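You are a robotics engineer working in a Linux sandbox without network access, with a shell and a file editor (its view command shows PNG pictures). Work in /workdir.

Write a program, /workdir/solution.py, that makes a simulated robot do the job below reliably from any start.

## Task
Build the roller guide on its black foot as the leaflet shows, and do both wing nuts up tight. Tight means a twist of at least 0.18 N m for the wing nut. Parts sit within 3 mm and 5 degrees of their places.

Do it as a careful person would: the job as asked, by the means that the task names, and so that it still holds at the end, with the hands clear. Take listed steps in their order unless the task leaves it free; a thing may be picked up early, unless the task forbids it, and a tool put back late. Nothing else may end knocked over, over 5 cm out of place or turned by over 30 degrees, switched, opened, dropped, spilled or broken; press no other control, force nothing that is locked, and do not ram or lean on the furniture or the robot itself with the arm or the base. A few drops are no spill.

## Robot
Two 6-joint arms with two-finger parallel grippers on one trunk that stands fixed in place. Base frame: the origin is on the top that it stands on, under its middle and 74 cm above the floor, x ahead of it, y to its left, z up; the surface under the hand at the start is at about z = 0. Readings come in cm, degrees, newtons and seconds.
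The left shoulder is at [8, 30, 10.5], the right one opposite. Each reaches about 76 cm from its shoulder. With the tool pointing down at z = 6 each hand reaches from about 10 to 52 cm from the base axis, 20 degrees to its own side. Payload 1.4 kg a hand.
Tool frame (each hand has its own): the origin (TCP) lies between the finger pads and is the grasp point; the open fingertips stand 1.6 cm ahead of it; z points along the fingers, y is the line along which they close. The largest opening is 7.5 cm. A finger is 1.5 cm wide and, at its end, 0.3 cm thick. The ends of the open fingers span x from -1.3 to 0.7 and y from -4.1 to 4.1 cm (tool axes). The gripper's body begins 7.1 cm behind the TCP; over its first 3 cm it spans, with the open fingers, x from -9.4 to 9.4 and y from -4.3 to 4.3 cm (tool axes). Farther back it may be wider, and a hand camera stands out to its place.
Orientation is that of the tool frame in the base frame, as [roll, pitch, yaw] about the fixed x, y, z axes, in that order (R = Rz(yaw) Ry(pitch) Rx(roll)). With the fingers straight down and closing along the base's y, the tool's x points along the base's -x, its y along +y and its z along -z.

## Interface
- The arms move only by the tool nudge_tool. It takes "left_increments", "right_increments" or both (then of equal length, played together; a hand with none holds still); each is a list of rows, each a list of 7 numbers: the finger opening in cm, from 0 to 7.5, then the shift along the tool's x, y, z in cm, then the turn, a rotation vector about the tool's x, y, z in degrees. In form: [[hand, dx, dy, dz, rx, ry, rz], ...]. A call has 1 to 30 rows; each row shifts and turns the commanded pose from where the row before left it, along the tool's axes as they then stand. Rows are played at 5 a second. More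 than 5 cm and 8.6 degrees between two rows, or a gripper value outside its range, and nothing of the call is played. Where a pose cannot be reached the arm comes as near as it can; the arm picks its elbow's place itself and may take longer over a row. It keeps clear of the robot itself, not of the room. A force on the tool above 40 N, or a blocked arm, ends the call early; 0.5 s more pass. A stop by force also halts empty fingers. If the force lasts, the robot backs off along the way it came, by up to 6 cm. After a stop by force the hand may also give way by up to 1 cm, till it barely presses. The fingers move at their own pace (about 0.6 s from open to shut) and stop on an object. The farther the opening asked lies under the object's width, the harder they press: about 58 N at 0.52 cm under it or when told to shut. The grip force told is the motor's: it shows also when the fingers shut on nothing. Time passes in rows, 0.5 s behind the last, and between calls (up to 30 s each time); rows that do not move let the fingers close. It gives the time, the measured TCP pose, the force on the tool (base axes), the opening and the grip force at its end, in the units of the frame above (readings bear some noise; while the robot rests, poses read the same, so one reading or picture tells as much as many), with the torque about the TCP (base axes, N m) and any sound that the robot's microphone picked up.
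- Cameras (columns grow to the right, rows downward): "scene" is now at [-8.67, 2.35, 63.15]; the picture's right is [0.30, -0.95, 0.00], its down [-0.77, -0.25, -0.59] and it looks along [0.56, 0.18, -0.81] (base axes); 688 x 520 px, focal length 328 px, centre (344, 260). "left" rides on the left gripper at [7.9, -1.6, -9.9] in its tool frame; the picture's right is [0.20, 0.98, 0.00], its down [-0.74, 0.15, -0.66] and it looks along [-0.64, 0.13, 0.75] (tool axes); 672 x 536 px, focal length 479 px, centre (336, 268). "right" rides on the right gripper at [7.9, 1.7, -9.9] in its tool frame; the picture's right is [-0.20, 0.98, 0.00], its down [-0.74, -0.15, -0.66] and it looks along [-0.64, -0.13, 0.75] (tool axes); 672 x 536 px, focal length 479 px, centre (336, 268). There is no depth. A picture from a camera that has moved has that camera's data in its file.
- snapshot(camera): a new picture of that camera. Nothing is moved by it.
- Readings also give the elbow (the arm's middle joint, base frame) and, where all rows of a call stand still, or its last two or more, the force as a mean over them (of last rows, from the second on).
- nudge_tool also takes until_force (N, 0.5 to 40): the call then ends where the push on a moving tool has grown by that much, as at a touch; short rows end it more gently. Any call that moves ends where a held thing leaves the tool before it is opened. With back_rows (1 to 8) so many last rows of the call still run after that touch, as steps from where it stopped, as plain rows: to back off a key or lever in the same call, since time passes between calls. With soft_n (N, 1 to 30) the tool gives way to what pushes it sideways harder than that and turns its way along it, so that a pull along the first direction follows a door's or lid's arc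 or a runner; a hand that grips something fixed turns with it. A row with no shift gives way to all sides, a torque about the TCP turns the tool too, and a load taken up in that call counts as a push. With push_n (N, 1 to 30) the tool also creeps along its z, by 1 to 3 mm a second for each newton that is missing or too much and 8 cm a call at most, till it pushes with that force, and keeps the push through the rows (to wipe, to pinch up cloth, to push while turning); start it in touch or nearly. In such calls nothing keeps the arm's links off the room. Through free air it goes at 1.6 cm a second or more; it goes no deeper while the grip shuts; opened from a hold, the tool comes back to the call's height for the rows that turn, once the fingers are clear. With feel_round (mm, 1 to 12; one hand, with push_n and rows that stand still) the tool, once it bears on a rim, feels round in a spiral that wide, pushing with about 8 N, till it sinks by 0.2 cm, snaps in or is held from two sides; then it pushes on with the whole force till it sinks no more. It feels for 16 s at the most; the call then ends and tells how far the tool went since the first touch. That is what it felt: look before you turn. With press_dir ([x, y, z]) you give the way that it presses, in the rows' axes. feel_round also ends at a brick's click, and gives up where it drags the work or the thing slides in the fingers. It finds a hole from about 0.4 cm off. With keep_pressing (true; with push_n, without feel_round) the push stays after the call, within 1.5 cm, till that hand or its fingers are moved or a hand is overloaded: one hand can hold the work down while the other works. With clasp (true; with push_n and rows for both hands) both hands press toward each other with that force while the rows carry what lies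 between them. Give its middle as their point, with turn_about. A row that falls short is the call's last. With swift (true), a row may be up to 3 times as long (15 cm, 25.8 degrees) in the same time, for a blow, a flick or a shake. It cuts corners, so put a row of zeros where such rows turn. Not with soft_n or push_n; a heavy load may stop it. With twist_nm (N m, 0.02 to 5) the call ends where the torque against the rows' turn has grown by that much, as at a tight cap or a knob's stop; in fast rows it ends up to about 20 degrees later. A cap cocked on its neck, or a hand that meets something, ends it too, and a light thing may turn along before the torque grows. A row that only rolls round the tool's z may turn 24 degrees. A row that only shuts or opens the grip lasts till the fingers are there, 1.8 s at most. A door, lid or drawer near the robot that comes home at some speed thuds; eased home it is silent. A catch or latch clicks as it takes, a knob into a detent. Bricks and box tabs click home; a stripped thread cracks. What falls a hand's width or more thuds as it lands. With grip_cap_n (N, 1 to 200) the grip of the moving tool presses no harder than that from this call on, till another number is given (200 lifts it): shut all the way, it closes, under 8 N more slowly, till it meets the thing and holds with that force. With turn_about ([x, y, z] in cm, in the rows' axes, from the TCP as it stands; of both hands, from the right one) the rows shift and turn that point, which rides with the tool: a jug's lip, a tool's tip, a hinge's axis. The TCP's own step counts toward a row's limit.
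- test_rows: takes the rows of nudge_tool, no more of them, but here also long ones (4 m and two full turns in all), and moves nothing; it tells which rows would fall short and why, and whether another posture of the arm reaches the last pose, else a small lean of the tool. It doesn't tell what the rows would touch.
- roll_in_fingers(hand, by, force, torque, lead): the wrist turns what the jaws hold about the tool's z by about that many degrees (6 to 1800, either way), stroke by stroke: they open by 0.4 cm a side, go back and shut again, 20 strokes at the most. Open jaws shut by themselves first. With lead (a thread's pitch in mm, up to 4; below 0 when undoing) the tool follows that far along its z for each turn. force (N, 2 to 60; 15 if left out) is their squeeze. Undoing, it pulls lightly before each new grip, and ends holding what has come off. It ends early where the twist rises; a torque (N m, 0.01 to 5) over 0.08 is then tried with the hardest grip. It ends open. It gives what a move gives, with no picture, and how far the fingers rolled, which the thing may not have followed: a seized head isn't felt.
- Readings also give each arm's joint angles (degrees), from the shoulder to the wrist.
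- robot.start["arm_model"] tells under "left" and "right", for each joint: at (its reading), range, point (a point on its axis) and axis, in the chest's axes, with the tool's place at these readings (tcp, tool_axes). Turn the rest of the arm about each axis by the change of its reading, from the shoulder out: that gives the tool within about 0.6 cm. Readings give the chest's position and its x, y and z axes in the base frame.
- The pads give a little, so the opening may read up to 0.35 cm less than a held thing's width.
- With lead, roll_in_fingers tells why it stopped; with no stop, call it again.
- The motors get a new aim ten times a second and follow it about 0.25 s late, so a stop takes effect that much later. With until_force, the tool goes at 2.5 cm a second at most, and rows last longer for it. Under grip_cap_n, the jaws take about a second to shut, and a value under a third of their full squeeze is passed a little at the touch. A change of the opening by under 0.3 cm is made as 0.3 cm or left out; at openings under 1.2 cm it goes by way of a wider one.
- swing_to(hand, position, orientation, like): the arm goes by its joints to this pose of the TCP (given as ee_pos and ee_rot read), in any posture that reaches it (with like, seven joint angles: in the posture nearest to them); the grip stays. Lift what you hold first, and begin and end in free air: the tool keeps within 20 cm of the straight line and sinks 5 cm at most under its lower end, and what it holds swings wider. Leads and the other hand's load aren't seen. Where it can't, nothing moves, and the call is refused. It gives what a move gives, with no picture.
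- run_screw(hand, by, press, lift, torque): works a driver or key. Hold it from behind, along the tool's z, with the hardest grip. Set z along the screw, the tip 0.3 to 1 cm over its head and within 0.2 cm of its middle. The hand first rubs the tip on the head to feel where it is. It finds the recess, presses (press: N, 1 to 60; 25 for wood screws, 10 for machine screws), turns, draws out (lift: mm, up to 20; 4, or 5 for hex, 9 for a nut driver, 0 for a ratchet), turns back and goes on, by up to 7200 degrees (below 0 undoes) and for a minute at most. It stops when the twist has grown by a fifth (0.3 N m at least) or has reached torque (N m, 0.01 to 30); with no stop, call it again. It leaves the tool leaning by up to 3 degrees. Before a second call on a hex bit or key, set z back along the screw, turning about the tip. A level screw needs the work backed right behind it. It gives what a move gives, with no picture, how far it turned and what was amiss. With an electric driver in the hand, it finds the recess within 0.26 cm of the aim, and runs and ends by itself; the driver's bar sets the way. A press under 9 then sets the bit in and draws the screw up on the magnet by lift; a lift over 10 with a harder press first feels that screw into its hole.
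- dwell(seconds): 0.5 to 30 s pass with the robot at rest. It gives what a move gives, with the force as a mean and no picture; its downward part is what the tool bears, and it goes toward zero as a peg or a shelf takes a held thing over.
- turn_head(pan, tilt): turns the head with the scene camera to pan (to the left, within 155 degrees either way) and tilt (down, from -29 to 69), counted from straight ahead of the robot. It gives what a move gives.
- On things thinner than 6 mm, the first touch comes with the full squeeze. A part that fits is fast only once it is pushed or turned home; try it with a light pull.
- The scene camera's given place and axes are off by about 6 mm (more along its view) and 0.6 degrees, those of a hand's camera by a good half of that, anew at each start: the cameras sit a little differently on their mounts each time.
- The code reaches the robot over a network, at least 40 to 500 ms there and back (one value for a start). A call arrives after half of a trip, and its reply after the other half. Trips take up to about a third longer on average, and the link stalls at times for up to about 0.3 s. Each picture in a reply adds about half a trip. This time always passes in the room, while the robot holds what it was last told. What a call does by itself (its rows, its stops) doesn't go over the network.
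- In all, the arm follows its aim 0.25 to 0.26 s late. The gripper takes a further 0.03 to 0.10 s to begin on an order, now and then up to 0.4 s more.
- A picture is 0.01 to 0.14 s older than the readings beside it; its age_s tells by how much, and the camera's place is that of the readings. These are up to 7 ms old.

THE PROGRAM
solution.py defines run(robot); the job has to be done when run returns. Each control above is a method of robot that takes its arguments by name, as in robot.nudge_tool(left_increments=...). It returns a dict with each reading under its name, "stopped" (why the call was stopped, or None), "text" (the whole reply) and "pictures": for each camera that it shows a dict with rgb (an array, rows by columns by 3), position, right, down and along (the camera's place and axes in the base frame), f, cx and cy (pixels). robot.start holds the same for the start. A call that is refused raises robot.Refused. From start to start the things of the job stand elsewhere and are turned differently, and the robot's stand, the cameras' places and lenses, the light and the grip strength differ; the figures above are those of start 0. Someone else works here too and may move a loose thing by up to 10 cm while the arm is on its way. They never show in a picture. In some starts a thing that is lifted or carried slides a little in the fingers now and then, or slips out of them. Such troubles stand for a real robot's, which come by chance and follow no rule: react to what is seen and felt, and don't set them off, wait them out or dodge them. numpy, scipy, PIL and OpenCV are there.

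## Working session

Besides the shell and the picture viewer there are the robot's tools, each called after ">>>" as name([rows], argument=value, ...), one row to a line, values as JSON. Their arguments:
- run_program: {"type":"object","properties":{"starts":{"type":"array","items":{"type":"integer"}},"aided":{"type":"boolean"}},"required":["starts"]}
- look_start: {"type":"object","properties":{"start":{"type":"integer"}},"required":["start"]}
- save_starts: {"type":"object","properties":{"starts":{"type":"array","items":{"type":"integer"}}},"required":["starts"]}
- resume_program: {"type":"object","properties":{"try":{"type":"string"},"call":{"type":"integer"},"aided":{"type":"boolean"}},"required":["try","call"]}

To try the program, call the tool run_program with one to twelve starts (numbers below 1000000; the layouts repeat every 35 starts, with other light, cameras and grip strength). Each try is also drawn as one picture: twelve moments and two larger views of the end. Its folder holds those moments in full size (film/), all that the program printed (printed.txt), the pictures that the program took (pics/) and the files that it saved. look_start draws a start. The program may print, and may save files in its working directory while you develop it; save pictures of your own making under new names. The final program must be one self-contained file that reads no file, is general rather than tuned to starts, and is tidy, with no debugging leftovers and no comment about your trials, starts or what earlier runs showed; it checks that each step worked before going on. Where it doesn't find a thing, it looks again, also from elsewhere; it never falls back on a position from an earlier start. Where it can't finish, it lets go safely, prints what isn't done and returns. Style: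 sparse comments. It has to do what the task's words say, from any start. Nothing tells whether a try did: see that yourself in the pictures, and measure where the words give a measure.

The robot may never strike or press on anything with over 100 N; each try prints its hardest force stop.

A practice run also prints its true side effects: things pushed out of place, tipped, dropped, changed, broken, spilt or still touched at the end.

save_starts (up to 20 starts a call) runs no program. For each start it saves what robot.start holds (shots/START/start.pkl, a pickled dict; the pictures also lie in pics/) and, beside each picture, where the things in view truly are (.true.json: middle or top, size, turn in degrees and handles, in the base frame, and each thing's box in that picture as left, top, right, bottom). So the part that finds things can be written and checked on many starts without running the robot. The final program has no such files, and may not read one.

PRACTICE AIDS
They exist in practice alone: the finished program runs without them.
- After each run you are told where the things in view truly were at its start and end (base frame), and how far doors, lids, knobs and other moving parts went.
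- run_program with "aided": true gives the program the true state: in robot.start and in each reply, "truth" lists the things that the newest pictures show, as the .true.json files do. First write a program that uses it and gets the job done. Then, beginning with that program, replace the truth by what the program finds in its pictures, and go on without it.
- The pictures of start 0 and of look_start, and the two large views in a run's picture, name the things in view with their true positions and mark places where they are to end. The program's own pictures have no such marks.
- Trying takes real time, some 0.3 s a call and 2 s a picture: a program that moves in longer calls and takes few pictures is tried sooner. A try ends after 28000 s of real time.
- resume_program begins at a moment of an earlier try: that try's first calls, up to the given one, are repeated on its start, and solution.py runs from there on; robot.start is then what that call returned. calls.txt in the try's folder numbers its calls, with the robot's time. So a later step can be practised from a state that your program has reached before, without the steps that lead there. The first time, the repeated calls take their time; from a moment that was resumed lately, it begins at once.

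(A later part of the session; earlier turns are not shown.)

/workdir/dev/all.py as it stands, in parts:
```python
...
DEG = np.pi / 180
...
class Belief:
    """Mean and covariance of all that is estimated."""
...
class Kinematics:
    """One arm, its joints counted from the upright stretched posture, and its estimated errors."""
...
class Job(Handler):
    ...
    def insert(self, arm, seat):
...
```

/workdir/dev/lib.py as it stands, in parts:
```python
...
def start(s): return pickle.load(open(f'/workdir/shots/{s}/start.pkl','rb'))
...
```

```bash
cd /workdir/dev; cat src/h_spot.py harness.py lib.py replay.py dry.py build.sh res.sh res.py ed.py
```

```text
# ---------------------------------------------------------------- finding things

HOLDERS = ("stand", "board", "tray")
ROUND = ("axle", "washer", "bush", "roller", "spacer")
NESTS = {"stand": ("axle", [(x, 0, 0.4) for x in STAND_HOLES]),
         "board": ("washer", [(x, -3, 1.7) for x in BOARD_PEGS]),
         "tray": ("spacer", [(x, 0, 0.8) for x in TRAY_PEGS])}
DECKS = {"foot": FOOT_TOP, "stand": 2.2, "board": 0.8, "tray": 0.8}
Sighting = namedtuple("Sighting", "merit kind pose")


def postures(kind):
    """The ways a thing can rest, each as (pose, the yaws worth trying)."""
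    radius, _, length = SHAPES[kind].corners.max(0)
    lying = frame((-length / 2, 0, radius)) @ hinge(1, np.pi / 2)
    half = np.arange(0, 180, 12) * DEG
    if kind == "nut":
        return [(np.eye(4), half), (frame((0, 0.85, 0.68)) @ hinge(0, 100 * DEG), np.r_[half, half + np.pi])]
    if kind == "axle":
        return [(lying, half)]
    if kind in ROUND:
        return [(np.eye(4), np.zeros(1))] + [(lying, half)] * (kind != "washer")
    return [(np.eye(4), np.arange(0, 180, 6) * DEG)]


def clouds(kind, pose):
    return [apply(pose, solid.corners) for solid in SHAPES[kind].solids]


def over(thing, pose, point):
    """Whether a point lies above the foot or a holder."""
    return np.all(np.abs(apply(inverse(pose), point[None])[0, :2]) < SHAPES[thing].corners.max(0)[:2])


def find_leaflet(picture):
    """The likeliest pose of the leaflet in a scene picture, and its merit."""
    red, blue, light = np.moveaxis(picture.colour - picture.wood, -1, 0)
    woody = ((np.abs(red) < 0.06) & (np.abs(blue) < 0.06) & (light > -0.5)).astype(np.float32)
    edges = (np.hypot(*(norm(slope) for slope in picture.slopes)) > 5 * picture.faint).astype(np.float32)
    printed = np.minimum(cv2.GaussianBlur(edges, (0, 0), 2.5) / 0.4, 1) * (1 - woody)

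    def on_sheet(across, heights):
        return np.array([(0.58 * z, y, z) for y in across for z in heights])

    across, heights = np.linspace(-19, 19, 9), np.linspace(2, 24.5, 7)
    cues = ((on_sheet(across, heights), printed, 2), (on_sheet((-24.5, 24.5), heights), printed, -1),
            (on_sheet(across, [0.9]), woody, -1), (on_sheet(across, [0]) - 1.5 * X, woody, 1))
    tries = np.mgrid[20:90:2.5, -60:61:3, -70:71:7].reshape(3, -1).T
    for step in (1, 0.3, 0):
        poses = inverse(picture.pose) @ frame(tries * (1, 1, 0)) @ hinge(2, tries[:, 2] * DEG)
        merits = sum(weight * sample(image, picture.project(apply(poses, points))).mean(1)
                     for points, image, weight in cues)
        best = tries[merits.argmax()]
        tries = best + step * np.mgrid[-3:3:9j, -3:3:9j, -7:7:9j].reshape(3, -1).T
    return merits.max(), standing(*best[:2], 0, best[2] * DEG)


def locate_leaflet(pictures):
    """The leaflet's pose from the picture that shows it best, drawn to its edges."""
    (_, pose), picture = max(((find_leaflet(picture), picture) for picture in pictures), key=lambda entry: entry[0][0])
    shape, cov = SHAPES["leaflet"], np.diag(slack(2.5, 0.3, 1.0, 4) ** 2)
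    expected = inverse(picture.pose) @ pose
    guesses = search(picture, shape, expected, cov, np.ones(picture.size[::-1], np.float32), np.random.default_rng(0))
    fit = max((Fit(picture, shape, expected, cov, [], guess) for _, guess in guesses + [(0, expected)]),
              key=lambda fit: fit.score)
    pose = picture.pose @ fit.pose if fit.score > 0.5 else pose
    return standing(*pose[:2, 3], 0, heading(pose))


def swollen(mask, cells):
    disc = cv2.getStructuringElement(cv2.MORPH_ELLIPSE, (2 * cells + 1,) * 2)
    return cv2.dilate(mask.astype(np.uint8), disc) > 0


class TopView:
    """A picture laid onto the table's plane, in which things are spotted by their silhouettes."""

    CELL = 0.15

    def __init__(self, picture, camera, low, high, screens=()):
        self.eye, self.low = camera[:3, 3], np.asarray(low, float)
        cells = np.dstack(np.meshgrid(*(np.arange(a, b, self.CELL) for a, b in zip(low, high)), [0.0]))
        seen = apply(inverse(camera), cells)
        pixels = picture.project(seen)
        self.shown = picture.inside(pixels, 0) & (seen[..., 2] > 2)
        for solid, to_solid in screens:
            self.shown[self.shown] = ~solid.hides(apply(to_solid, seen[self.shown]), to_solid[:3, 3], 0.25)
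        colour = sample(picture.colour - picture.wood.astype(np.float32), pixels)
        change = colour
        for scale in ((0.08, 0.08, 0.5), (0.05, 0.06, 0.2)):
            woody = (norm(change / scale) < 1) & self.shown
            weight = woody[..., None].astype(np.float32)
            sums = cv2.blur(np.dstack([colour * weight, weight]), (45, 45))
            change = colour - sums[..., :3] / (sums[..., 3:] + 0.02)
        red, blue, light = np.moveaxis(change, -1, 0)
        self.odd = (norm(change / (0.06, 0.07, 0.22)) > 1) | ~self.shown
        self.blue = blue - red > 0.48
        self.orange = (red > 0.15) & (red > -0.55 * blue)
        self.gold = (blue < -0.14) & ~self.orange
        self.black = (light < -0.55) & (blue > 0.05) & ~swollen(self.blue, 2)
        self.grey = self.odd & ~swollen(self.blue | self.orange | self.gold, 2)
        self.white = self.odd & (light > -0.05) & ~self.gold

    def cells(self, points):
        reach = self.eye[2] / np.maximum(self.eye[2] - points[..., 2:], 3)
        return ((self.eye + (points - self.eye) * reach)[..., :2] - self.low) / self.CELL

    def paint(self, canvas, clouds, corner=0, grow=0):
        """Draw the silhouettes of clouds of points."""
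        for points in clouds:
            hull = cv2.convexHull((16 * (self.cells(points) - corner)).astype(np.int32))
            cv2.fillConvexPoly(canvas, hull, 1, shift=4)
            if grow:
                cv2.polylines(canvas, [hull], True, 1, int(2 * grow / self.CELL), shift=4)
        return canvas

    def silhouette(self, clouds, grow=0):
        return self.paint(np.zeros(self.shown.shape, np.uint8), clouds, grow=grow) > 0

    def hide(self, clouds, grow):
        self.shown &= ~self.silhouette(clouds, grow)

    def place(self, cell, height):
        """The point at a height that is seen in front of a cell."""
        return self.eye + (np.r_[self.low + self.CELL * cell, 0] - self.eye) * (1 - height / self.eye[2])

    def matches(self, kind, mask, cell, scope, decks):
        """For each way a thing may rest near a cell, how much of a mask it explains, and the sighting."""
        shape = SHAPES[kind]
        rim = int(max(0.6, 0.25 * shape.radius) / self.CELL)
        for rest, yaws in postures(kind):
            middle = apply(rest, shape.middle[None])[0, 2]
            deck = max([DECKS[thing] for thing, pose in decks
                        if over(thing, pose, self.place(cell, DECKS[thing] + middle))], default=0)
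            spot = frame(self.place(cell, deck + middle) - middle * Z)
            half = int(norm(self.cells(apply(spot @ rest, shape.corners)) - cell).max() * 1.15) + rim
            size = (2 * (half + scope) + 1,) * 2
            shown, filled = (cv2.getRectSubPix(np.pad(image, 1).view(np.uint8), size, (cell + 1).tolist(), None, cv2.CV_32F)
                             for image in (self.shown, mask & self.shown))
            for yaw in yaws:
                pose = spot @ hinge(2, yaw) @ rest
                stamp = self.paint(np.zeros((2 * half + 1,) * 2, np.float32), clouds(kind, pose), cell - half)
                hits, area, near = (cv2.matchTemplate(image, pattern, cv2.TM_CCORR) for image, pattern in
                                    ((filled, stamp), (shown, stamp), (filled, np.float32(swollen(stamp, rim)))))
                merits = hits / (np.maximum(area, 0.5 * area + 0.4 * stamp.sum()) + near - hits)
                _, merit, _, best = cv2.minMaxLoc(merits)
                shift = self.place(cell + best - scope, deck + middle) - self.place(cell, deck + middle)
                merit -= 0.07 * (lean(rest) > 1)
                yield merit ** 2 * hits[best[::-1]], Sighting(merit, kind, frame(shift) @ pose)

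    def spot(self, kinds, seeds, mask, areas, least, decks=()):
        """Things that fill the mask around those blobs of seeds whose area lies in a range."""
        _, labels, stats, _ = cv2.connectedComponentsWithStats((seeds & self.shown).view(np.uint8))
        sizes = stats[:, 4] * self.CELL ** 2
        found = []
        for label in np.flatnonzero((sizes > areas[0]) & (sizes < areas[1])):
            blob = (labels == label) & seeds
            around = swollen(blob, 11) & ~swollen(blob, 5)
            if (~self.odd | self.blue)[around].mean() < 0.55 or blob[[0, -1]].any() or blob[:, [0, -1]].any():
                continue
            while (blob & self.shown).sum() * self.CELL ** 2 > areas[0]:
                cells = np.argwhere(blob & self.shown)[:, ::-1]
                cell, scope = cells.mean(0).round(), int(0.3 * np.ptp(cells, axis=0).max()) + 8
                matches = [match for kind in kinds for match in self.matches(kind, mask, cell, scope, decks)]
                _, best = max(matches, key=lambda match: match[0])
                covered = self.silhouette(clouds(best.kind, best.pose), 0.45)
                if best.merit < least or not (covered & blob & self.shown).any():
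                    break
                found.append(best)
                blob &= ~covered
                if best.kind not in DECKS:
                    self.shown &= ~covered
        return found

    def big_things(self):
        """The foot and the holders."""
        laden = swollen(self.blue | self.gold | self.orange, 2)
        found = self.spot(["foot"], self.black, self.odd & ~self.blue, (30, 400), 0.6)
        found += self.spot(HOLDERS, self.blue, laden, (20, 500), 0.5)
        for k, (merit, kind, pose) in enumerate(found):
            if kind == "board":
                pose = max(pose, pose @ hinge(2, np.pi), key=lambda T: self.gold[self.silhouette(
                    [apply(T @ frame(nest), SHAPES["washer"].corners) for nest in NESTS[kind][1]])].sum())
                found[k] = Sighting(merit, kind, pose)
        return found

    def parts(self, decks):
        """The parts on the table and on the decks, each given as (kind, pose)."""
        found = []
        for thing, pose in decks:
            kind, nests = NESTS.get(thing, (None, ()))
            for nest in nests:
                cloud = clouds(kind, pose @ frame(nest))
                cells = self.silhouette(cloud) & self.shown
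                filling = self.gold if kind == "washer" else self.odd & ~self.blue
                merit = filling[cells].sum() / (cells.sum() + 20)
                if merit > (0.3 if thing == "tray" else 0.15):
                    found.append(Sighting(merit, kind, pose @ frame(nest)))
                    self.hide(cloud, 0.45)
        turned = ~swollen(~swollen(self.orange | self.white, 4), 3)
        found += self.spot(["roller", "bush"], self.orange, turned, (0.8, 40), 0.4, decks)
        found += self.spot(["washer"], self.gold, self.gold, (2, 20), 0.45, decks)
        for thing, pose in decks:
            self.hide(clouds(thing, pose), 0.75)
        found += self.spot(["rail"], self.grey, self.grey, (20, 150), 0.55)
        return found + self.spot(["spacer", "nut", "axle"], self.grey, self.grey, (1.1, 25), 0.45)


# ======== development harness
import pickle as _pickle, sys as _sys, types as _types, traceback as _tb, time as _time, os as _os
np.set_printoptions(precision=3, suppress=True, linewidth=200)
_mod = _types.ModuleType('job'); _sys.modules['job'] = _mod
for _k, _v in list(globals().items()):
    if isinstance(_v, type) and _v.__module__ == __name__:
        _v.__module__ = 'job'; setattr(_mod, _k, _v)
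LOG = []
class Proxy:
    def __init__(s, robot):
        s.robot, s.start, s.Refused, s.n, s.truth, s.time = robot, robot.start, robot.Refused, 0, robot.start.get('truth'), robot.start.get('time', 0)
        s.rec('start', {}, robot.start)
    def rec(s, name, kw, r):
        d = {k: v for k, v in r.items() if k != 'pictures'}
        d['pictures'] = {c: {a: b for a, b in p.items() if a != 'rgb'} for c, p in r.get('pictures', {}).items()}
        d['call'], d['kw'], d['n'] = name, kw, s.n
        LOG.append(d)
        if r.get('truth'): s.truth = r['truth']
        s.time = r.get('time', s.time); s.text = r.get('text')
        if r.get('stopped'): say('STOP', r['stopped'][:90])
    def __getattr__(s, name):
        def call(**kw):
            s.n += 1
            try: r = getattr(s.robot, name)(**kw)
            except s.Refused as e:
                LOG.append(dict(call=name, kw=kw, n=s.n, refused=str(e), pictures={})); say('REFUSED', name, e); raise
            s.rec(name, kw, r)
            return r
        return call
PROXY = None
def say(*a):
    a = ['%3d %4.0f' % (PROXY.n, PROXY.time) if PROXY else ''] + [('%.2f' % x if isinstance(x, float) else x) for x in a]
    with open('say.txt', 'a') as f: print(*a, file=f)
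    if a[1] in ('cpu',): print(*a)
class _P(_pickle.Pickler):
    def persistent_id(s, o): return 'robot' if isinstance(o, Proxy) else None
class _U(_pickle.Unpickler):
    def persistent_load(s, k): return PROXY
def keep(job):
    with open('state%03d.pkl' % PROXY.n, 'wb') as f: _P(f).dump(job)
def restore(path):
    with open(path, 'rb') as f: j = _U(f).load()
    for b, s in zip(j.built, SEATS): b.seat = getattr(b, 'seat', None) or s
    for b in j.bodies: b.tight = getattr(b, 'tight', False); b.seat = getattr(b, 'seat', None)
    j.untested = getattr(j, 'untested', [])
    for a in j.arms: a.note(PROXY.last); a.aim = None
    return j
def resumed(robot):
    import glob
    robot.last = robot.start
    if 'left_ee_pos' not in robot.start: robot.last = robot.dwell(seconds=0.5)
    return restore(RESUME)
if 'RESUME' in globals(): _Job, Job = Job, resumed
_main = run
def run(robot):
    global PROXY
    PROXY = Proxy(robot); t = _time.process_time()
    try: _main(PROXY)
    except Exception: _tb.print_exc(file=_sys.stdout)
    finally:
        _pickle.dump(LOG, open('log.pkl', 'wb')); say('cpu', _time.process_time() - t)
import glob,sys,pickle,json
sys.path.insert(0,'/workdir/dev')
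from mont import mont
from PIL import Image
exec(compile(''.join(open(f).read() for f in sorted(glob.glob('/workdir/dev/src/*.py'))),'/workdir/dev/all.py','exec'))
open('/workdir/dev/all.py','w').write(''.join(open(f).read() for f in sorted(glob.glob('/workdir/dev/src/*.py'))))
np.set_printoptions(precision=3,suppress=True,linewidth=200)
def rgb(f): return np.array(Image.open(f).convert('RGB'))
def start(s): return pickle.load(open(f'/workdir/shots/{s}/start.pkl','rb'))
def loadrun(run):
    L=pickle.load(open(run+'/log.pkl','rb')); fs=sorted((f for f in glob.glob(run+'/pics/*.png') if '/000_' not in f),key=lambda f:int(f.split('/')[-1].split('_')[0]))
    for h,p in L[0]['pictures'].items(): p['rgb']=rgb(f'{run}/pics/000_{h}.png')
    out=[];last=None;k=0
    for d in L[1:]:
        if d['pictures']:
            (h,pd),=d['pictures'].items(); out.append(dict(pd,file=fs[k],hand=h,rd=last,n=d['n'],truth=d.get('truth')));k+=1
        else:last=d
    return L,out
def pic(d): return Picture(dict(d,rgb=rgb(d['file'])))
def draw(picture,items,S=3,box=None,gamma=1):
    im=(255*(picture.rgb/255)**gamma).astype(np.uint8)
    px=[(Outline(picture,sh,T,sc).pixels) for sh,T,sc in items]
    if box is None:
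        a=np.vstack(px); c=(a.min(0)+a.max(0))/2; r=(a.max(0)-a.min(0)).max()/2+12; box=np.r_[c-r,c+r]
    x0,y0,x1,y1=np.array(box).astype(int)
    im=np.pad(im,((400,400),(400,400),(0,0)))[y0+400:y1+400,x0+400:x1+400]
    if S>20:S=S/(x1-x0)
    im=cv2.resize(im,None,fx=S,fy=S,interpolation=cv2.INTER_CUBIC)
    for k,p in enumerate(px):
        for u in p: cv2.circle(im,tuple((((u-[x0,y0]+.5)*S-.5)*16).astype(int)),14,[(255,0,0),(0,255,0),(0,255,255)][k%3],-1,cv2.LINE_AA,4)
    return im
exec(open('/workdir/dev/debug.py').read())
def say(*a):print(*[('%.2f' % x if isinstance(x, float) else x) for x in a])
def keep(j):pass
PROXY=None

import types as _types
_mod = _types.ModuleType('job'); sys.modules['job'] = _mod
for _k, _v in list(globals().items()):
    if isinstance(_v, type): setattr(_mod, _k, _v)
class _U(pickle.Unpickler):
    def persistent_load(s, k): return None
def state(path): return _U(open(path,'rb')).load()
def shot(run,n): return next(d for d in loadrun(run)[1] if d['n']==n)
"""Replays a run's logged replies through the code that made it."""
import glob,sys,pickle,os
src=os.environ.get('SRC','/workdir/dev/src')
from lib import *
exec(compile(''.join(open(f).read() for f in sorted(glob.glob(src+'/*.py'))),src+'/all','exec'))
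exec(open('/workdir/dev/debug.py').read())
for _k, _v in list(globals().items()):
    if isinstance(_v, type): setattr(sys.modules['job'], _k, _v)
class End(Exception):pass
class Replay:
    class Refused(Exception):pass
    def __init__(s,run,stop=10**9):
        s.L,P=loadrun(run); s.start=s.L[0]; s.n=0; s.files={p['n']:p['file'] for p in P}; s.truth=s.start.get('truth'); s.stop=stop; s.time=0
    def __getattr__(s,name):
        if name.startswith('__'): raise AttributeError
        def call(**kw):
            if s.n+1>=min(len(s.L),s.stop+1): raise End
            s.n+=1; d=s.L[s.n]
            if d['call']!=name: print('DIVERGED',s.n,name,d['call']); raise End
            if 'refused' in d: raise s.Refused(d['refused'])
            if d.get('truth'): s.truth=d['truth']
            return dict(d,pictures={c:dict(p,rgb=rgb(s.files[s.n])) for c,p in d['pictures'].items()})
        return call
class P_(pickle.Pickler):
    def persistent_id(s,o): return 'robot' if isinstance(o,Replay) else None
def dumps(o):
    import io; b=io.BytesIO(); P_(b).dump(o); return b.getvalue()
def loads(b):
    import io,lib; return lib._U(io.BytesIO(b)).load()
"""dry run: ideal perception, kinematic robot with friction play"""
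import sys; sys.path.insert(0,'dev')
import lib
from t18 import *
import types, traceback
OUT=[]
def _say(*a): OUT.append(' '.join('%.2f'%x if isinstance(x,float) else str(x) for x in a))
lib.say=_say; lib.truly=lambda *a:None
class Fake:
    class Refused(Exception):pass
    def __init__(s,st):
        s.start=st; s.k={h:Kinematics(st,h,Belief()) for h in('left','right')}
        s.C={h:k.read_pose(st) for h,k in s.k.items()}; s.q={h:k.joints(s.C[h]) for h,k in s.k.items()}
        s.w={'left':7.5,'right':7.5}; s.t=0; s.n=0; s.pics=0; s.target=0; s.twist=0
    def reply(s,short=False):
        s.n+=1; r={'stopped':None}
        if short: r['hand out of reach']=1
        for h,k in s.k.items():
            T=k.nominal(s.q[h]); r.update({h+'_ee_pos':T[:3,3],h+'_ee_rot':Rotation.from_matrix(T[:3,:3]).as_euler('xyz',degrees=True),h+'_width':s.w[h],h+'_contact_force':[0,0,0],h+'_wrist_torque':[0,0,s.twist],h+'_joint angles':[0]*7})
        return r
    def swing_to(s,hand,position,orientation,like):
        s.C[hand]=frame(position,Rotation.from_euler('xyz',orientation,degrees=True).as_matrix()); s.q[hand]=s.k[hand].joints(s.C[hand]); s.t+=1; return s.reply()
    def nudge_tool(s,**kw):
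        short=False
        for h,k in s.k.items():
            for r in kw.get(h+'_increments',[]):
                assert norm(np.array(r[1:4]))<=5 and norm(np.array(r[4:]))<=8.6 and 0<=r[0]<=7.5,r
                s.C[h]=s.C[h]@small(np.array(r[1:])*np.repeat([1,DEG],3)); a=k.joints(s.C[h]); s.t+=.2
                over=np.maximum(a-k.high,k.low-a)
                if over.max()>3*DEG or norm(gap(k.nominal(a),s.C[h])[:3])>1: short=True; _say('SHORT',(over/DEG).round(),norm(gap(k.nominal(a),s.C[h])[:3]))
                s.q[h]=s.q[h].clip(a-FRICTION_LAG,a+FRICTION_LAG).clip(k.low,k.high); s.w[h]=r[0] or s.target
        s.t+=.8; return s.reply(short)
GOODFIT=types.SimpleNamespace(score=.9,share=1,length=300)
class Dry(Job):
    def survey(s):
        for a in s.arms: s.park(a)
        if s.foot: return
        s.leaflet=s.add('leaflet',s.L,slack(.1))
        for k,P in s.T:
            if k=='foot': s.enter(Sighting(3,k,P),.1)
            else: s.add(k,P,slack(.1),trust=3)
    def look(s,arm): s.robot.pics+=1; s.robot.t+=.3
    def track(s,view,body,*d,wary=False): return GOODFIT
    def clasp(s,part,tr): s.robot.target=tr.width-.1; return Job.clasp(s,part,tr)
    def half_turn(s,arm,nut,stroke):
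        s.robot.target=1.25; s.robot.twist=.6*(nut.turned>11.5*np.pi); return Job.half_turn(s,arm,nut,stroke)
def holders(s):
    out=[]
    for t in truth(s):
        if t['name']=='thrust washer' and 'b' not in out: pass
    return out
if __name__=='__main__':
  for s in (map(int,sys.argv[1:]) if sys.argv[1:] else range(35)):
    OUT.clear(); st=start(s); r=Fake(st); t=time.time(); j=Dry(r); j.T=layout(s); j.L=find_leaflet(Picture(st['pictures']['scene']))[1]
    n={k:sum(x.kind==k for x in SEATS)-sum(x[0]==k for x in j.T) for k in GRIPS}
    res='done'; rng=np.random.default_rng(s)
    for k,v in n.items():
        for _ in range(v if k!='axle' else 0):
            while True:
                p=np.r_[rng.uniform(12,50),rng.uniform(-25,45),0]
                if min(norm(apply(P,SHAPES[q].skin)-p).min() for q,P in j.T)>3+SHAPES[k].radius and apply(inverse(j.L),p[None])[0,0]<-6 and min(norm(p-a.base) for a in j.arms)>18: break
            j.T.append((k,standing(*p,rng.uniform(0,3))))
    if n['axle']:
        j.T=[e for e in j.T if e[0]!='axle']+[('axle',standing(40+4.5*i,-30,.4)) for i in range(3)]
    try: j.build(); j.stand_clear()
    except Setback as e: res='FAIL %s'%e
    except Exception: res=traceback.format_exc()[-700:]
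    open('/tmp/dry%d.txt'%s,'w').write('\n'.join(OUT))
    ev=[o[:60] for o in OUT if o.startswith(('SETB','slide','route','SHORT'))]
    print(s,res,'%.0fs sim %.0f calls %d pics %d relays %d'%(time.time()-t,r.t,r.n,r.pics,sum(o.startswith('set down') for o in OUT)),*list(dict.fromkeys(ev))[:4],sep=' | ',flush=True)
#!/bin/bash
# build.sh [extra.py ...]: development build with the harness
cd /workdir; cat dev/src/*.py dev/debug.py "$@" dev/harness.py > solution.py; python -m py_compile solution.py
#!/bin/bash
# res.sh state.pkl : build that resumes from a saved state
echo "RESUME='/workdir/$1'" > /workdir/dev/res.py; /workdir/dev/build.sh dev/res.py "${@:2}"
RESUME='/workdir/runs/021_start9/state1006.pkl'
def sub(f,a,b):
    p='/workdir/dev/src/'+f;s=open(p).read();assert s.count(a)==1,(f,s.count(a),a);open(p,'w').write(s.replace(a,b))
def cut(f,a,b,new):
    """replace from marker a up to (not including) marker b"""
    p='/workdir/dev/src/'+f;s=open(p).read();assert s.count(a)==1,(f,s.count(a),a);i=s.index(a);j=s.index(b,i+1) if b else len(s);open(p,'w').write(s[:i]+new+s[j:])
```

```bash
cd /workdir/runs; for s in 2 9 28; do echo == $s; grep -E "tight|gentle|TRUE nut|started|slide" 022_start$s/say.txt | awk '{print substr($0,1,170)}' | grep -vE "TRUE" | tail -22; grep "TRUE nut" 022_start$s/say.txt | tail -4; tail -5 022_start$s/printed.txt; done
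```

```text
== 2
507  781 started [ 0.4  0.1 66.5  0.1  0.5] [ 5.6 -5.1  4.3] [0.11 0.23 0.08]
573  936    gentle 0.11 0.10 0.12 0.09 0.07 0.07 0.11 0.09 0.09 0.11 0.09 0.11 [ 0.1  0.2 17.2]
591  964    gentle 0.08 0.04 0.07 0.04 0.06 0.07 0.09 0.10 0.09 0.06 0.10 0.11 [ 1.7 -0.1 17.5]
609  991    gentle 0.07 0.08 0.08 0.11 0.07 0.06 0.10 0.10 0.06 0.11 0.11 0.08 [ 2.  -1.2 18.4]
624 1011    tight 0.09 0.16 0.19 0.47 (0.9) 0.53 (0.0) 0.72 (4.6) [-3.4  3.2 15.2]
666 1103 started [ 1.8  0.4 70.6 -0.8  0.7] [ 2.7 -4.6  6.5] [0.05 0.16 0.1 ]
732 1257    gentle 0.09 0.11 0.08 0.08 0.09 0.06 0.11 0.09 0.08 0.13 0.10 0.08 [ 3.9 -0.8 18. ]
750 1285    gentle 0.06 0.08 0.07 0.10 0.07 0.09 0.04 0.09 0.08 0.07 0.10 0.09 [-1.   0.9 15.9]
768 1312    gentle -0.01 0.08 0.10 0.05 0.08 0.07 0.04 0.08 0.10 0.10 0.15 0.14 [ 2.7 -0.8 17.6]
781 1330    tight 0.18 0.20 0.35 0.50 (0.1) 0.75 (0.3) [-6.2  2.8 14.2]
793 1344    tight 0.16 0.56 (1.5) [-1.4  1.7 15.9]
805 1357    tight 0.20 0.73 (0.2) [-4.5  2.9 13.7]
754 1293 TRUE nut [6.3 0.1 6.9] tilt 0 yaw 72.0 foot [38.3, 12.6] 79.00
772 1320 TRUE nut [ 6.3  -0.01  6.8 ] tilt 0 yaw -105.0 foot [38.2, 12.6] 80.00
788 1338 TRUE nut [-6.3   0.01  6.8 ] tilt 0 yaw -7.0 foot [38.2, 12.6] 80.00
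800 1351 TRUE nut [6.32 0.01 6.8 ] tilt 0 yaw -155.0 foot [38.3, 12.6] 79.00
solution.py:2131: RuntimeWarning: invalid value encountered in arccos
  return ['none'] if not t else [t.arm.name, 'cost %.1f tilt %.0f' % (t.cost, np.arccos(-t.grasp[2, 2]) / DEG), 'goal', t.goal[:3, 3]]
The guide is built and both nuts are tight.
810 1369 cpu 83.79
== 9
397  671 started [-1.9  0.3 67.1  0.4  0.3] [2.5 2.6 3.5] [0.02 0.02 0.1 ]
463  839    gentle 0.09 0.10 0.08 0.10 0.10 0.05 0.09 0.08 0.09 0.05 0.11 0.07 [ 2.8  1.1 19.9]
481  870    gentle 0.09 0.11 0.07 0.09 0.12 0.06 0.09 0.09 0.10 0.09 0.10 0.08 [ 3.8  3.  19.8]
499  901    gentle 0.12 0.07 0.07 0.11 0.13 0.07 0.10 0.12 0.07 0.10 0.10 0.07 [ 2.1  0.5 18.8]
514  926    tight 0.12 0.11 0.15 0.15 0.31 0.49 (0.1) 0.70 (0.0) [-1.4 -2.  18.2]
536  968 started [-1.3  0.3 66.7  0.1  0.3] [-1.5 -0.7  0.8] [0.09 0.07 0.14]
602 1136    gentle 0.10 0.08 0.13 0.08 0.13 0.10 0.08 0.10 0.12 0.12 0.09 0.09 [ 1.2  3.2 18.9]
620 1167    gentle 0.12 0.11 0.09 0.13 0.13 0.08 0.05 0.10 0.07 0.10 0.08 0.10 [ 0.6  1.2 18.6]
638 1198    gentle 0.07 0.12 0.12 0.09 0.10 0.08 0.12 0.09 0.08 0.09 0.08 0.09 [ 1.6  2.7 19.6]
652 1220    tight 0.13 0.10 0.14 0.25 0.37 (0.2) 0.69 (0.1) [-0.4  0.7 18.5]
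664 1237    tight 0.20 0.59 (0.2) [-0.8  0.  19.7]
681 1262    gentle 0.14 0.15 0.17 0.24 0.22 0.30 0.17 0.27 [ 3.2  2.4 19.4]
690 1278    tight 0.19 0.63 (3.9) [ 0.6 -1.8 16.1]
702 1297    tight 0.15 0.82 (0.1) [-3.1 -3.  16.4]
714 1316    tight 0.19 0.66 (4.2) [-3.2 -8.7 13.8]
671 1246 TRUE nut foot [27.7, 2.7] 142.00
685 1271 TRUE nut foot [27.7, 2.7] 142.00
697 1289 TRUE nut foot [27.3, 2.6] 138.00
709 1308 TRUE nut foot [27.4, 2.6] 138.00
solution.py:2131: RuntimeWarning: invalid value encountered in arccos
  return ['none'] if not t else [t.arm.name, 'cost %.1f tilt %.0f' % (t.cost, np.arccos(-t.grasp[2, 2]) / DEG), 'goal', t.goal[:3, 3]]
The guide is built and both nuts are tight.
719 1331 cpu 75.02
== 28
454  832 slide [50.845 13.098] [40.926 18.766] -30.00 left cost 0.8 tilt 20 goal [40.922 18.887  4.865]
481  886 started [-1.3  0.5 68.7  0.5  0.5] [ 7.2 -4.7  4.6] [0.2  0.13 0.11]
547 1069    gentle 0.03 0.06 0.07 0.09 0.13 0.09 0.07 0.08 0.08 0.08 0.07 0.04 [ 0.7 -0.7 18.9]
565 1102    gentle 0.09 0.10 0.02 0.09 0.08 0.08 0.06 0.05 0.05 0.10 0.05 0.08 [ 3.8 -2.  20. ]
583 1136    gentle 0.09 0.09 0.08 0.09 0.09 0.09 0.06 0.09 0.08 0.13 0.11 0.10 [-0.5 -1.6 18. ]
596 1159    tight 0.17 0.17 0.20 0.37 (0.7) 0.56 (0.0) [-1.4  0.5 16.8]
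626 1221 started [-0.3  0.7 67.1  0.   0.5] [ 5.9 -1.7  4.5] [0.05 0.09 0.05]
692 1402    gentle 0.08 0.10 0.08 0.10 0.10 0.11 0.07 0.06 0.03 0.08 0.05 0.08 [ 2.9 -0.5 18.4]
710 1435    gentle 0.08 0.09 0.11 0.11 0.12 0.07 0.06 0.10 0.07 0.07 0.05 0.04 [ 1.3 -0.2 18.7]
728 1468    gentle 0.06 0.12 0.08 0.08 0.11 0.05 0.09 0.07 0.13 0.12 0.06 0.06 [ 3.1 -0.8 20.7]
741 1491    tight 0.22 0.20 0.28 0.52 (0.1) 0.60 (0.1) [-0.9  0.6 16.6]
759 1520    gentle 0.16 0.13 0.20 0.15 0.17 0.15 0.14 0.23 0.21 [ 1.9 -1.3 20. ]
768 1538    tight 0.13 0.45 (5.1) [-5.6  1.9 15. ]
780 1556    tight 0.15 0.72 (0.2) [-4.3  1.7 14.9]
792 1575    tight 0.07 0.51 (3.4) [-4.   0.9 15.7]
748 1501 TRUE nut [-6.34 -0.04  6.8 ] tilt 0 yaw 15.0 foot [41.9, 18.7] -84.00
763 1529 TRUE nut [-6.34  0.07  6.8 ] tilt 0 yaw -95.0 foot [42.0, 18.8] -83.00
775 1548 TRUE nut [ 6.3  -0.02  6.8 ] tilt 0 yaw 28.0 foot [42.6, 18.9] -88.00
787 1567 TRUE nut [-6.3   0.02  6.8 ] tilt 0 yaw -100.0 foot [42.6, 18.9] -88.00
solution.py:2131: RuntimeWarning: invalid value encountered in arccos
  return ['none'] if not t else [t.arm.name, 'cost %.1f tilt %.0f' % (t.cost, np.arccos(-t.grasp[2, 2]) / DEG), 'goal', t.goal[:3, 3]]
The guide is built and both nuts are tight.
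797 1590 cpu 89.91
```

```bash
cd /workdir; cat dev/t18.py; cat dev/t36.py; cat dev/t31.py; ls runs/022_start0 | head -20
```

```text
from t4 import *
import time
NAMES={'guide foot':'foot','steel axle':'axle','thrust washer':'washer','bronze bush':'bush','guide roller':'roller','spacer':'spacer','top rail':'rail','wing nut':'nut'}
def layout(s):
    T=[]
    for t in truth(s):
        if t['name'] not in NAMES:continue
        k=NAMES[t['name']];P=standing(*t['centre'][:2],t['foot_top_z'][0],t['yaw']*DEG)
        if t['tilt']>30:P=standing(*t['centre'][:2],0,(t['yaw']-90)*DEG)@postures(k)[-1][0]
        T.append((k,P))
    ax=[P for k,P in T if k=='axle']
    if len(ax)==3:T.append(('stand',standing(*np.mean(ax,0)[:2,3],0,heading(ax[0]))))
    w=[P[:3,3] for k,P in T if k=='washer']
    if len(w)==3:
        c=np.mean(w,0);d=w[0]-w[1];F=standing(*c[:2],0,np.arctan2(d[1],d[0]))
        ax=[P[:3,3] for k,P in T if k=='axle'] or [np.array([70,30,0])]
        T.append(('board',min((F@hinge(2,a)@frame((0,3,0)) for a in(0,np.pi)),key=lambda B:norm(B[:3,3]-ax[0])*(-1 if s!=21 else 1)*0+(-norm(B[:3,3]-(6,30,0))))))
    return T
if __name__=='__main__':
  for s in (map(int,sys.argv[1:]) if sys.argv[1:] else range(35)):
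    st=start(s);B=Belief();arms=[Kinematics(st,h,B) for h in('left','right')];T=layout(s);L=find_leaflet(Picture(st['pictures']['scene']))[1]
    if not any(k=='foot' for k,P in T):print(s,'nofoot');continue
    foot=[P for k,P in T if k=='foot'][0];out=[];t=time.time()
    fixed=np.vstack([TRUNK,apply(L,BACKDROP)]+[np.vstack([x.skin(1.5) for x in ARM_BASE])+a.base*(1,1,0) for a in arms])
    for seat in SEATS:
        c=sorted([e for e in T if e[0]==seat.kind and len(e)==2],key=lambda e:norm(e[1][:3,3]-arms[0].base))
        if not c:T.append((seat.kind,foot@standing(seat.x,0,seat.rest),1));continue
        e=c[0];T=[x for x in T if x is not e];ob=np.vstack([fixed]+[apply(x[1],SHAPES[x[0]].skin) for x in T])
        if seat.kind=='nut':
            r=[stroke_range(a,foot,seat.x,ob) for a in arms];out.append('stroke'+''.join(a.name[0] for a,x in zip(arms,r) if x)+('!' if not any(r) else ''))
        tr=best_transfer([(arms[0],0),(arms[1],1)],seat.kind,e[1],seat_poses(foot,seat),ob,[0.] if seat.kind=='nut' else TILTS)
        if tr is None:out.append(seat.kind+'?(%d,%d)'%tuple(e[1][:2,3]))
        elif tr.cost>2.5:out.append('%s:%s%.0f/%d'%(seat.kind,tr.arm.name[0],tr.cost,round(np.arccos(-tr.grasp[2,2])/DEG)))
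        T.append((seat.kind,foot@standing(seat.x,0,seat.rest),1))
    print(s,'%.0fs'%(time.time()-t),*out,flush=True)
from t33 import *
import t33
RUNS={}
def before(rec):
    run='/workdir/runs/022'+rec['name']
    if run not in RUNS: RUNS.clear(); RUNS[run]=loadrun(run)
    L,P=RUNS[run]; lines=[l.split() for l in open(run+'/say.txt')]
    n0=max(int(l[0]) for l in lines if l[2]=='replan' and int(l[0])<rec['n'])
    return [(dict(d,rgb=rgb(d['file'])),d['rd'][d['hand']+'_width']) for d in P if n0<=d['n']<rec['n']]
def see(job,arm,data,op):
    v=View(data,arm,op); job.belief.fade(arm.lash,np.exp(-np.abs(v.q-arm.q)/(3*DEG)),BACKLASH); arm.q=v.q; return v
def evaluate(rec,variant,datas):
    job,part,transfer=loads(rec['state']); arm=transfer.arm
    if variant.get('redo',1):
        part.loosen(slack(0.15,0.02,0)); q=arm.q
        for data,op in before(rec):
            v=see(job,arm,data,op); job.track(v,part,NUDGE)
        arm.q=q
    part.hand_to(arm); arm.load=part
    pinched=apply(part.local()@transfer.grasp,PAD[None])[0]
    part.origin=frame(-pinched[1]*Y)@part.origin
    variant['start'](job,part,arm)
    seat=job.vacant()[0]
    sc=[]
    for k,(l,data) in enumerate(zip(rec['looks'],datas)):
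        v=see(job,arm,data,l['opening'])
        sc.append(variant['load'](job,part,arm,v,k))
        if k==0:
            for pin in job.pins(seat): pin.loosen(slack(0.01,0,0.8))
        else:
            job.check_foot(v)
            for pin in job.pins(seat): job.track(v,pin)
    return np.r_[err(job,arm,part,l['truth']),sc]
t33.evaluate=evaluate
def deep(depth,side,tilt):
    def f(job,part,arm):
        part.loosen([side,side,side,tilt*DEG,tilt*DEG,0 if part.kind in ROUND else 2*DEG])
        sight=unit(-(inverse(part.local())@arm.camera_mount())[:3,3]+part.shape.middle); v=np.r_[sight*depth,0,0,0]
        job.belief.cov[part.part,part.part]+=np.outer(v,v)
    return f
plain=lambda job,part,arm,v,k:job.track(v,part).score
if __name__=='__main__': main({'none':V['none'],'now':V['now'],'d1':dict(start=deep(.1,.06,.7),load=plain),'d2':dict(start=deep(.25,.06,.7),load=plain),'d3':dict(start=deep(.25,.06,1.5),load=plain)},sys.argv[1].split(','))
from replay import *
import replay
run=sys.argv[1]
R=Replay(run); replay.PROXY=R; replay.say=lambda *a:None
out=[]
_lift=Handler.lift; _look=Bench.look
def lift(self,part,transfer):
    out.append(dict(state=dumps((self,part,transfer)),n=R.n,kind=part.kind,looks=[]))
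    _lift(self,part,transfer)
def look(self,arm):
    v=_look(self,arm)
    if arm.load and out: out[-1]['looks'].append(dict(n=R.n,file=R.files[R.n],data=R.L[R.n]['pictures'][arm.name],opening=arm.opening,truth=R.truth,caller=sys._getframe(1).f_code.co_name,state=dumps((self,arm))))
    return v
Handler.lift=lift; Bench.look=look
j=Job(R)
try: j.build()
except (End,Setback) as e: print(run,'end',R.n,len(R.L),e)
pickle.dump(out,open('/tmp/ins_'+run.split('/')[-1]+'.pkl','wb'))
calls.txt
film
film.png
log.pkl
pics
printed.txt
say.txt
solution.py
state053.pkl
state076.pkl
state099.pkl
state121.pkl
```

```bash
cd /workdir/dev; ls -la /tmp/ins_* ; cat t33.py; cat t37.py; python - <<'E'
import sys; sys.path.insert(0,'.')
from lib import *
st=start(0); k=Kinematics(st,'left',Belief()); print(k.low/DEG,k.high/DEG,k.links)
print(st['arm_model']['left'])
E
```

```text
-rw-r--r-- 1 agent agent 32860834 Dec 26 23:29 /tmp/ins_022_start0.pkl
-rw-r--r-- 1 agent agent 46013255 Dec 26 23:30 /tmp/ins_022_start10.pkl
-rw-r--r-- 1 agent agent 34380652 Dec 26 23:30 /tmp/ins_022_start15.pkl
-rw-r--r-- 1 agent agent 41958130 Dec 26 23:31 /tmp/ins_022_start17.pkl
-rw-r--r-- 1 agent agent 58154213 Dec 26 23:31 /tmp/ins_022_start2.pkl
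-rw-r--r-- 1 agent agent 24761102 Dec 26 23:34 /tmp/ins_022_start21.pkl
-rw-r--r-- 1 agent agent 58280641 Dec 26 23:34 /tmp/ins_022_start28.pkl
-rw-r--r-- 1 agent agent 45253030 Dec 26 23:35 /tmp/ins_022_start3.pkl
-rw-r--r-- 1 agent agent 23445968 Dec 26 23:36 /tmp/ins_022_start32.pkl
-rw-r--r-- 1 agent agent 23754286 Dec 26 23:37 /tmp/ins_022_start33.pkl
-rw-r--r-- 1 agent agent 41964888 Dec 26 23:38 /tmp/ins_022_start4.pkl
-rw-r--r-- 1 agent agent 44499432 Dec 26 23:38 /tmp/ins_022_start9.pkl
from t32 import *
def views(rec,k):
    return [dict(l['data'],rgb=rgb(l['file'])) for l in rec['looks'][:k]]
def evaluate(rec,variant,datas):
    job,part,transfer=loads(rec['state']); arm=transfer.arm
    part.hand_to(arm); arm.load=part
    pinched=apply(part.local()@transfer.grasp,PAD[None])[0]
    part.origin=frame(-pinched[1]*Y)@part.origin
    variant['start'](job,part,arm)
    seat=job.vacant()[0]
    sc=[]
    for k,(l,data) in enumerate(zip(rec['looks'],datas)):
        v=View(data,arm,l['opening'])
        job.belief.fade(arm.lash,np.exp(-np.abs(v.q-arm.q)/(3*DEG)),BACKLASH); arm.q=v.q
        sc.append(variant['load'](job,part,arm,v,k))
        if k==0:
            for pin in job.pins(seat): pin.loosen(slack(0.01,0,0.8))
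        else:
            job.check_foot(v)
            for pin in job.pins(seat): job.track(v,pin)
    return np.r_[err(job,arm,part,l['truth']),sc]
def recs(kinds):
  for f in sorted(glob.glob('/tmp/ins_*.pkl')):
    for rec in pickle.load(open(f,'rb')):
        ls=rec['looks']
        if len(ls)>=4 and ls[2]['caller']=='check' and rec['kind'] in kinds and not (f.endswith('33.pkl') and rec['n']==212):
            rec['looks']=[dict(l,state=None) for l in ls[:3]]; rec['name']=f[12:-4]
            yield rec
def loosen(s): return lambda job,part,arm: part.loosen(s)
V={'none':dict(start=loosen(np.zeros(6)),load=lambda job,part,arm,v,k:0),
   'now':dict(start=loosen([0.1,0.1,0.05,2*DEG,2*DEG,0]),load=lambda job,part,arm,v,k:job.track(v,part,SLIDE,wary=True).score),
   'tight':dict(start=loosen([0.04,0.04,0.03,.7*DEG,.7*DEG,0]),load=lambda job,part,arm,v,k:job.track(v,part).score),
   'once':dict(start=loosen([0.04,0.04,0.03,.7*DEG,.7*DEG,0]),load=lambda job,part,arm,v,k:job.track(v,part).score if k==0 else 0),
}
def main(V,kinds,verbose=True):
    rows={}
    for rec in recs(kinds):
        d=views(rec,3); es={}
        for n,v in V.items():
            try: es[n]=evaluate(rec,v,d)
            except Setback: continue
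            rows.setdefault((rec['kind'],n),[]).append(es[n])
        if verbose: print('%-9s %3d %-6s'%(rec['name'],rec['n'],rec['kind']),' | '.join('%5.1f %4.1f %4.1f t%.0f/%.1f %.2f'%(*e[:5],e[5]) for e in es.values()),flush=True)
    for k,v in sorted(rows.items()): v=np.array(v); print(k,len(v),'mean',v[:,:3].mean(0).round(2),'rms',np.sqrt((v[:,:3]**2).mean(0)).round(2),'tilt',np.sqrt(((v[:,3]-v[:,4])**2).mean()).round(1))
if __name__=='__main__': main(V,sys.argv[1].split(','))
from replay import *
import replay
run=sys.argv[1]
R=Replay(run,int(sys.argv[2])); replay.PROXY=R; replay.say=lambda *a:None
_f=Arm.follow; rows=[]
def follow(self,path,pace=3.5,**o):
    q0=self.q.copy(); P=self.paced(path,pace); r=_f(self,path,pace,**o)
    e=(self.true(self.q)-self.true(path[-1]))[:3,3]*10
    rows.append(dict(n=R.n,who=sys._getframe(2).f_code.co_name,q0=q0,P=P,aim=self.aim,q=self.q.copy(),e=e,ok=r,load=self.load and self.load.kind))
    return r
Arm.follow=follow
j=Job(R)
try: j.build()
except (End,Setback) as e: pass
pickle.dump(rows,open('/tmp/mv_'+run.split('/')[-1]+'.pkl','wb'))
[-173.009  -88.     -11.778  -74.229  -78.    -118.002] [147.991 118.    161.222 101.771  78.    117.998] [[ 5.99  30.02   6.42 ]
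 [ 2.     0.     4.09 ]
 [ 0.     0.    26.4  ]
 [ 0.     0.    25.223]
 [ 0.     0.     7.405]
 [ 0.     0.     0.   ]
 [ 4.397  0.002 16.625]]
{'at': [0.52, 24.99, 0.0, 78.08, 77.16, 89.26, 0.7], 'range': [[-148.0, 173.0], [-88.0, 118.0], [0.0, 0.0], [2.0, 175.0], [-88.0, 88.0], [2.0, 178.0], [-118.0, 118.0]], 'point': [[6.0, 30.0, -4.09], [8.0, 29.98, 0.0], [8.0, 29.98, 0.0], [19.15, 29.88, 23.93], [44.37, 29.65, 24.24], [48.29, 29.61, 16.82], [44.33, 29.6, 13.31]], 'axis': [[0.0, 0.0, -1.0], [0.0091, 1.0, 0.0], [0.0, 0.0, 0.0], [0.0091, 1.0, 0.0], [0.0091, 1.0, 0.0], [1.0, -0.0091, -0.0039], [0.004, 0.0129, 0.9999]], 'slides': [False, False, False, False, False, False, False], 'tcp': [39.88, 29.42, 0.23], 'tool_axes': [[-1.0, -0.003, 0.0041], [-0.0031, 0.9999, -0.0129], [-0.004, -0.0129, -0.9999]]}
```

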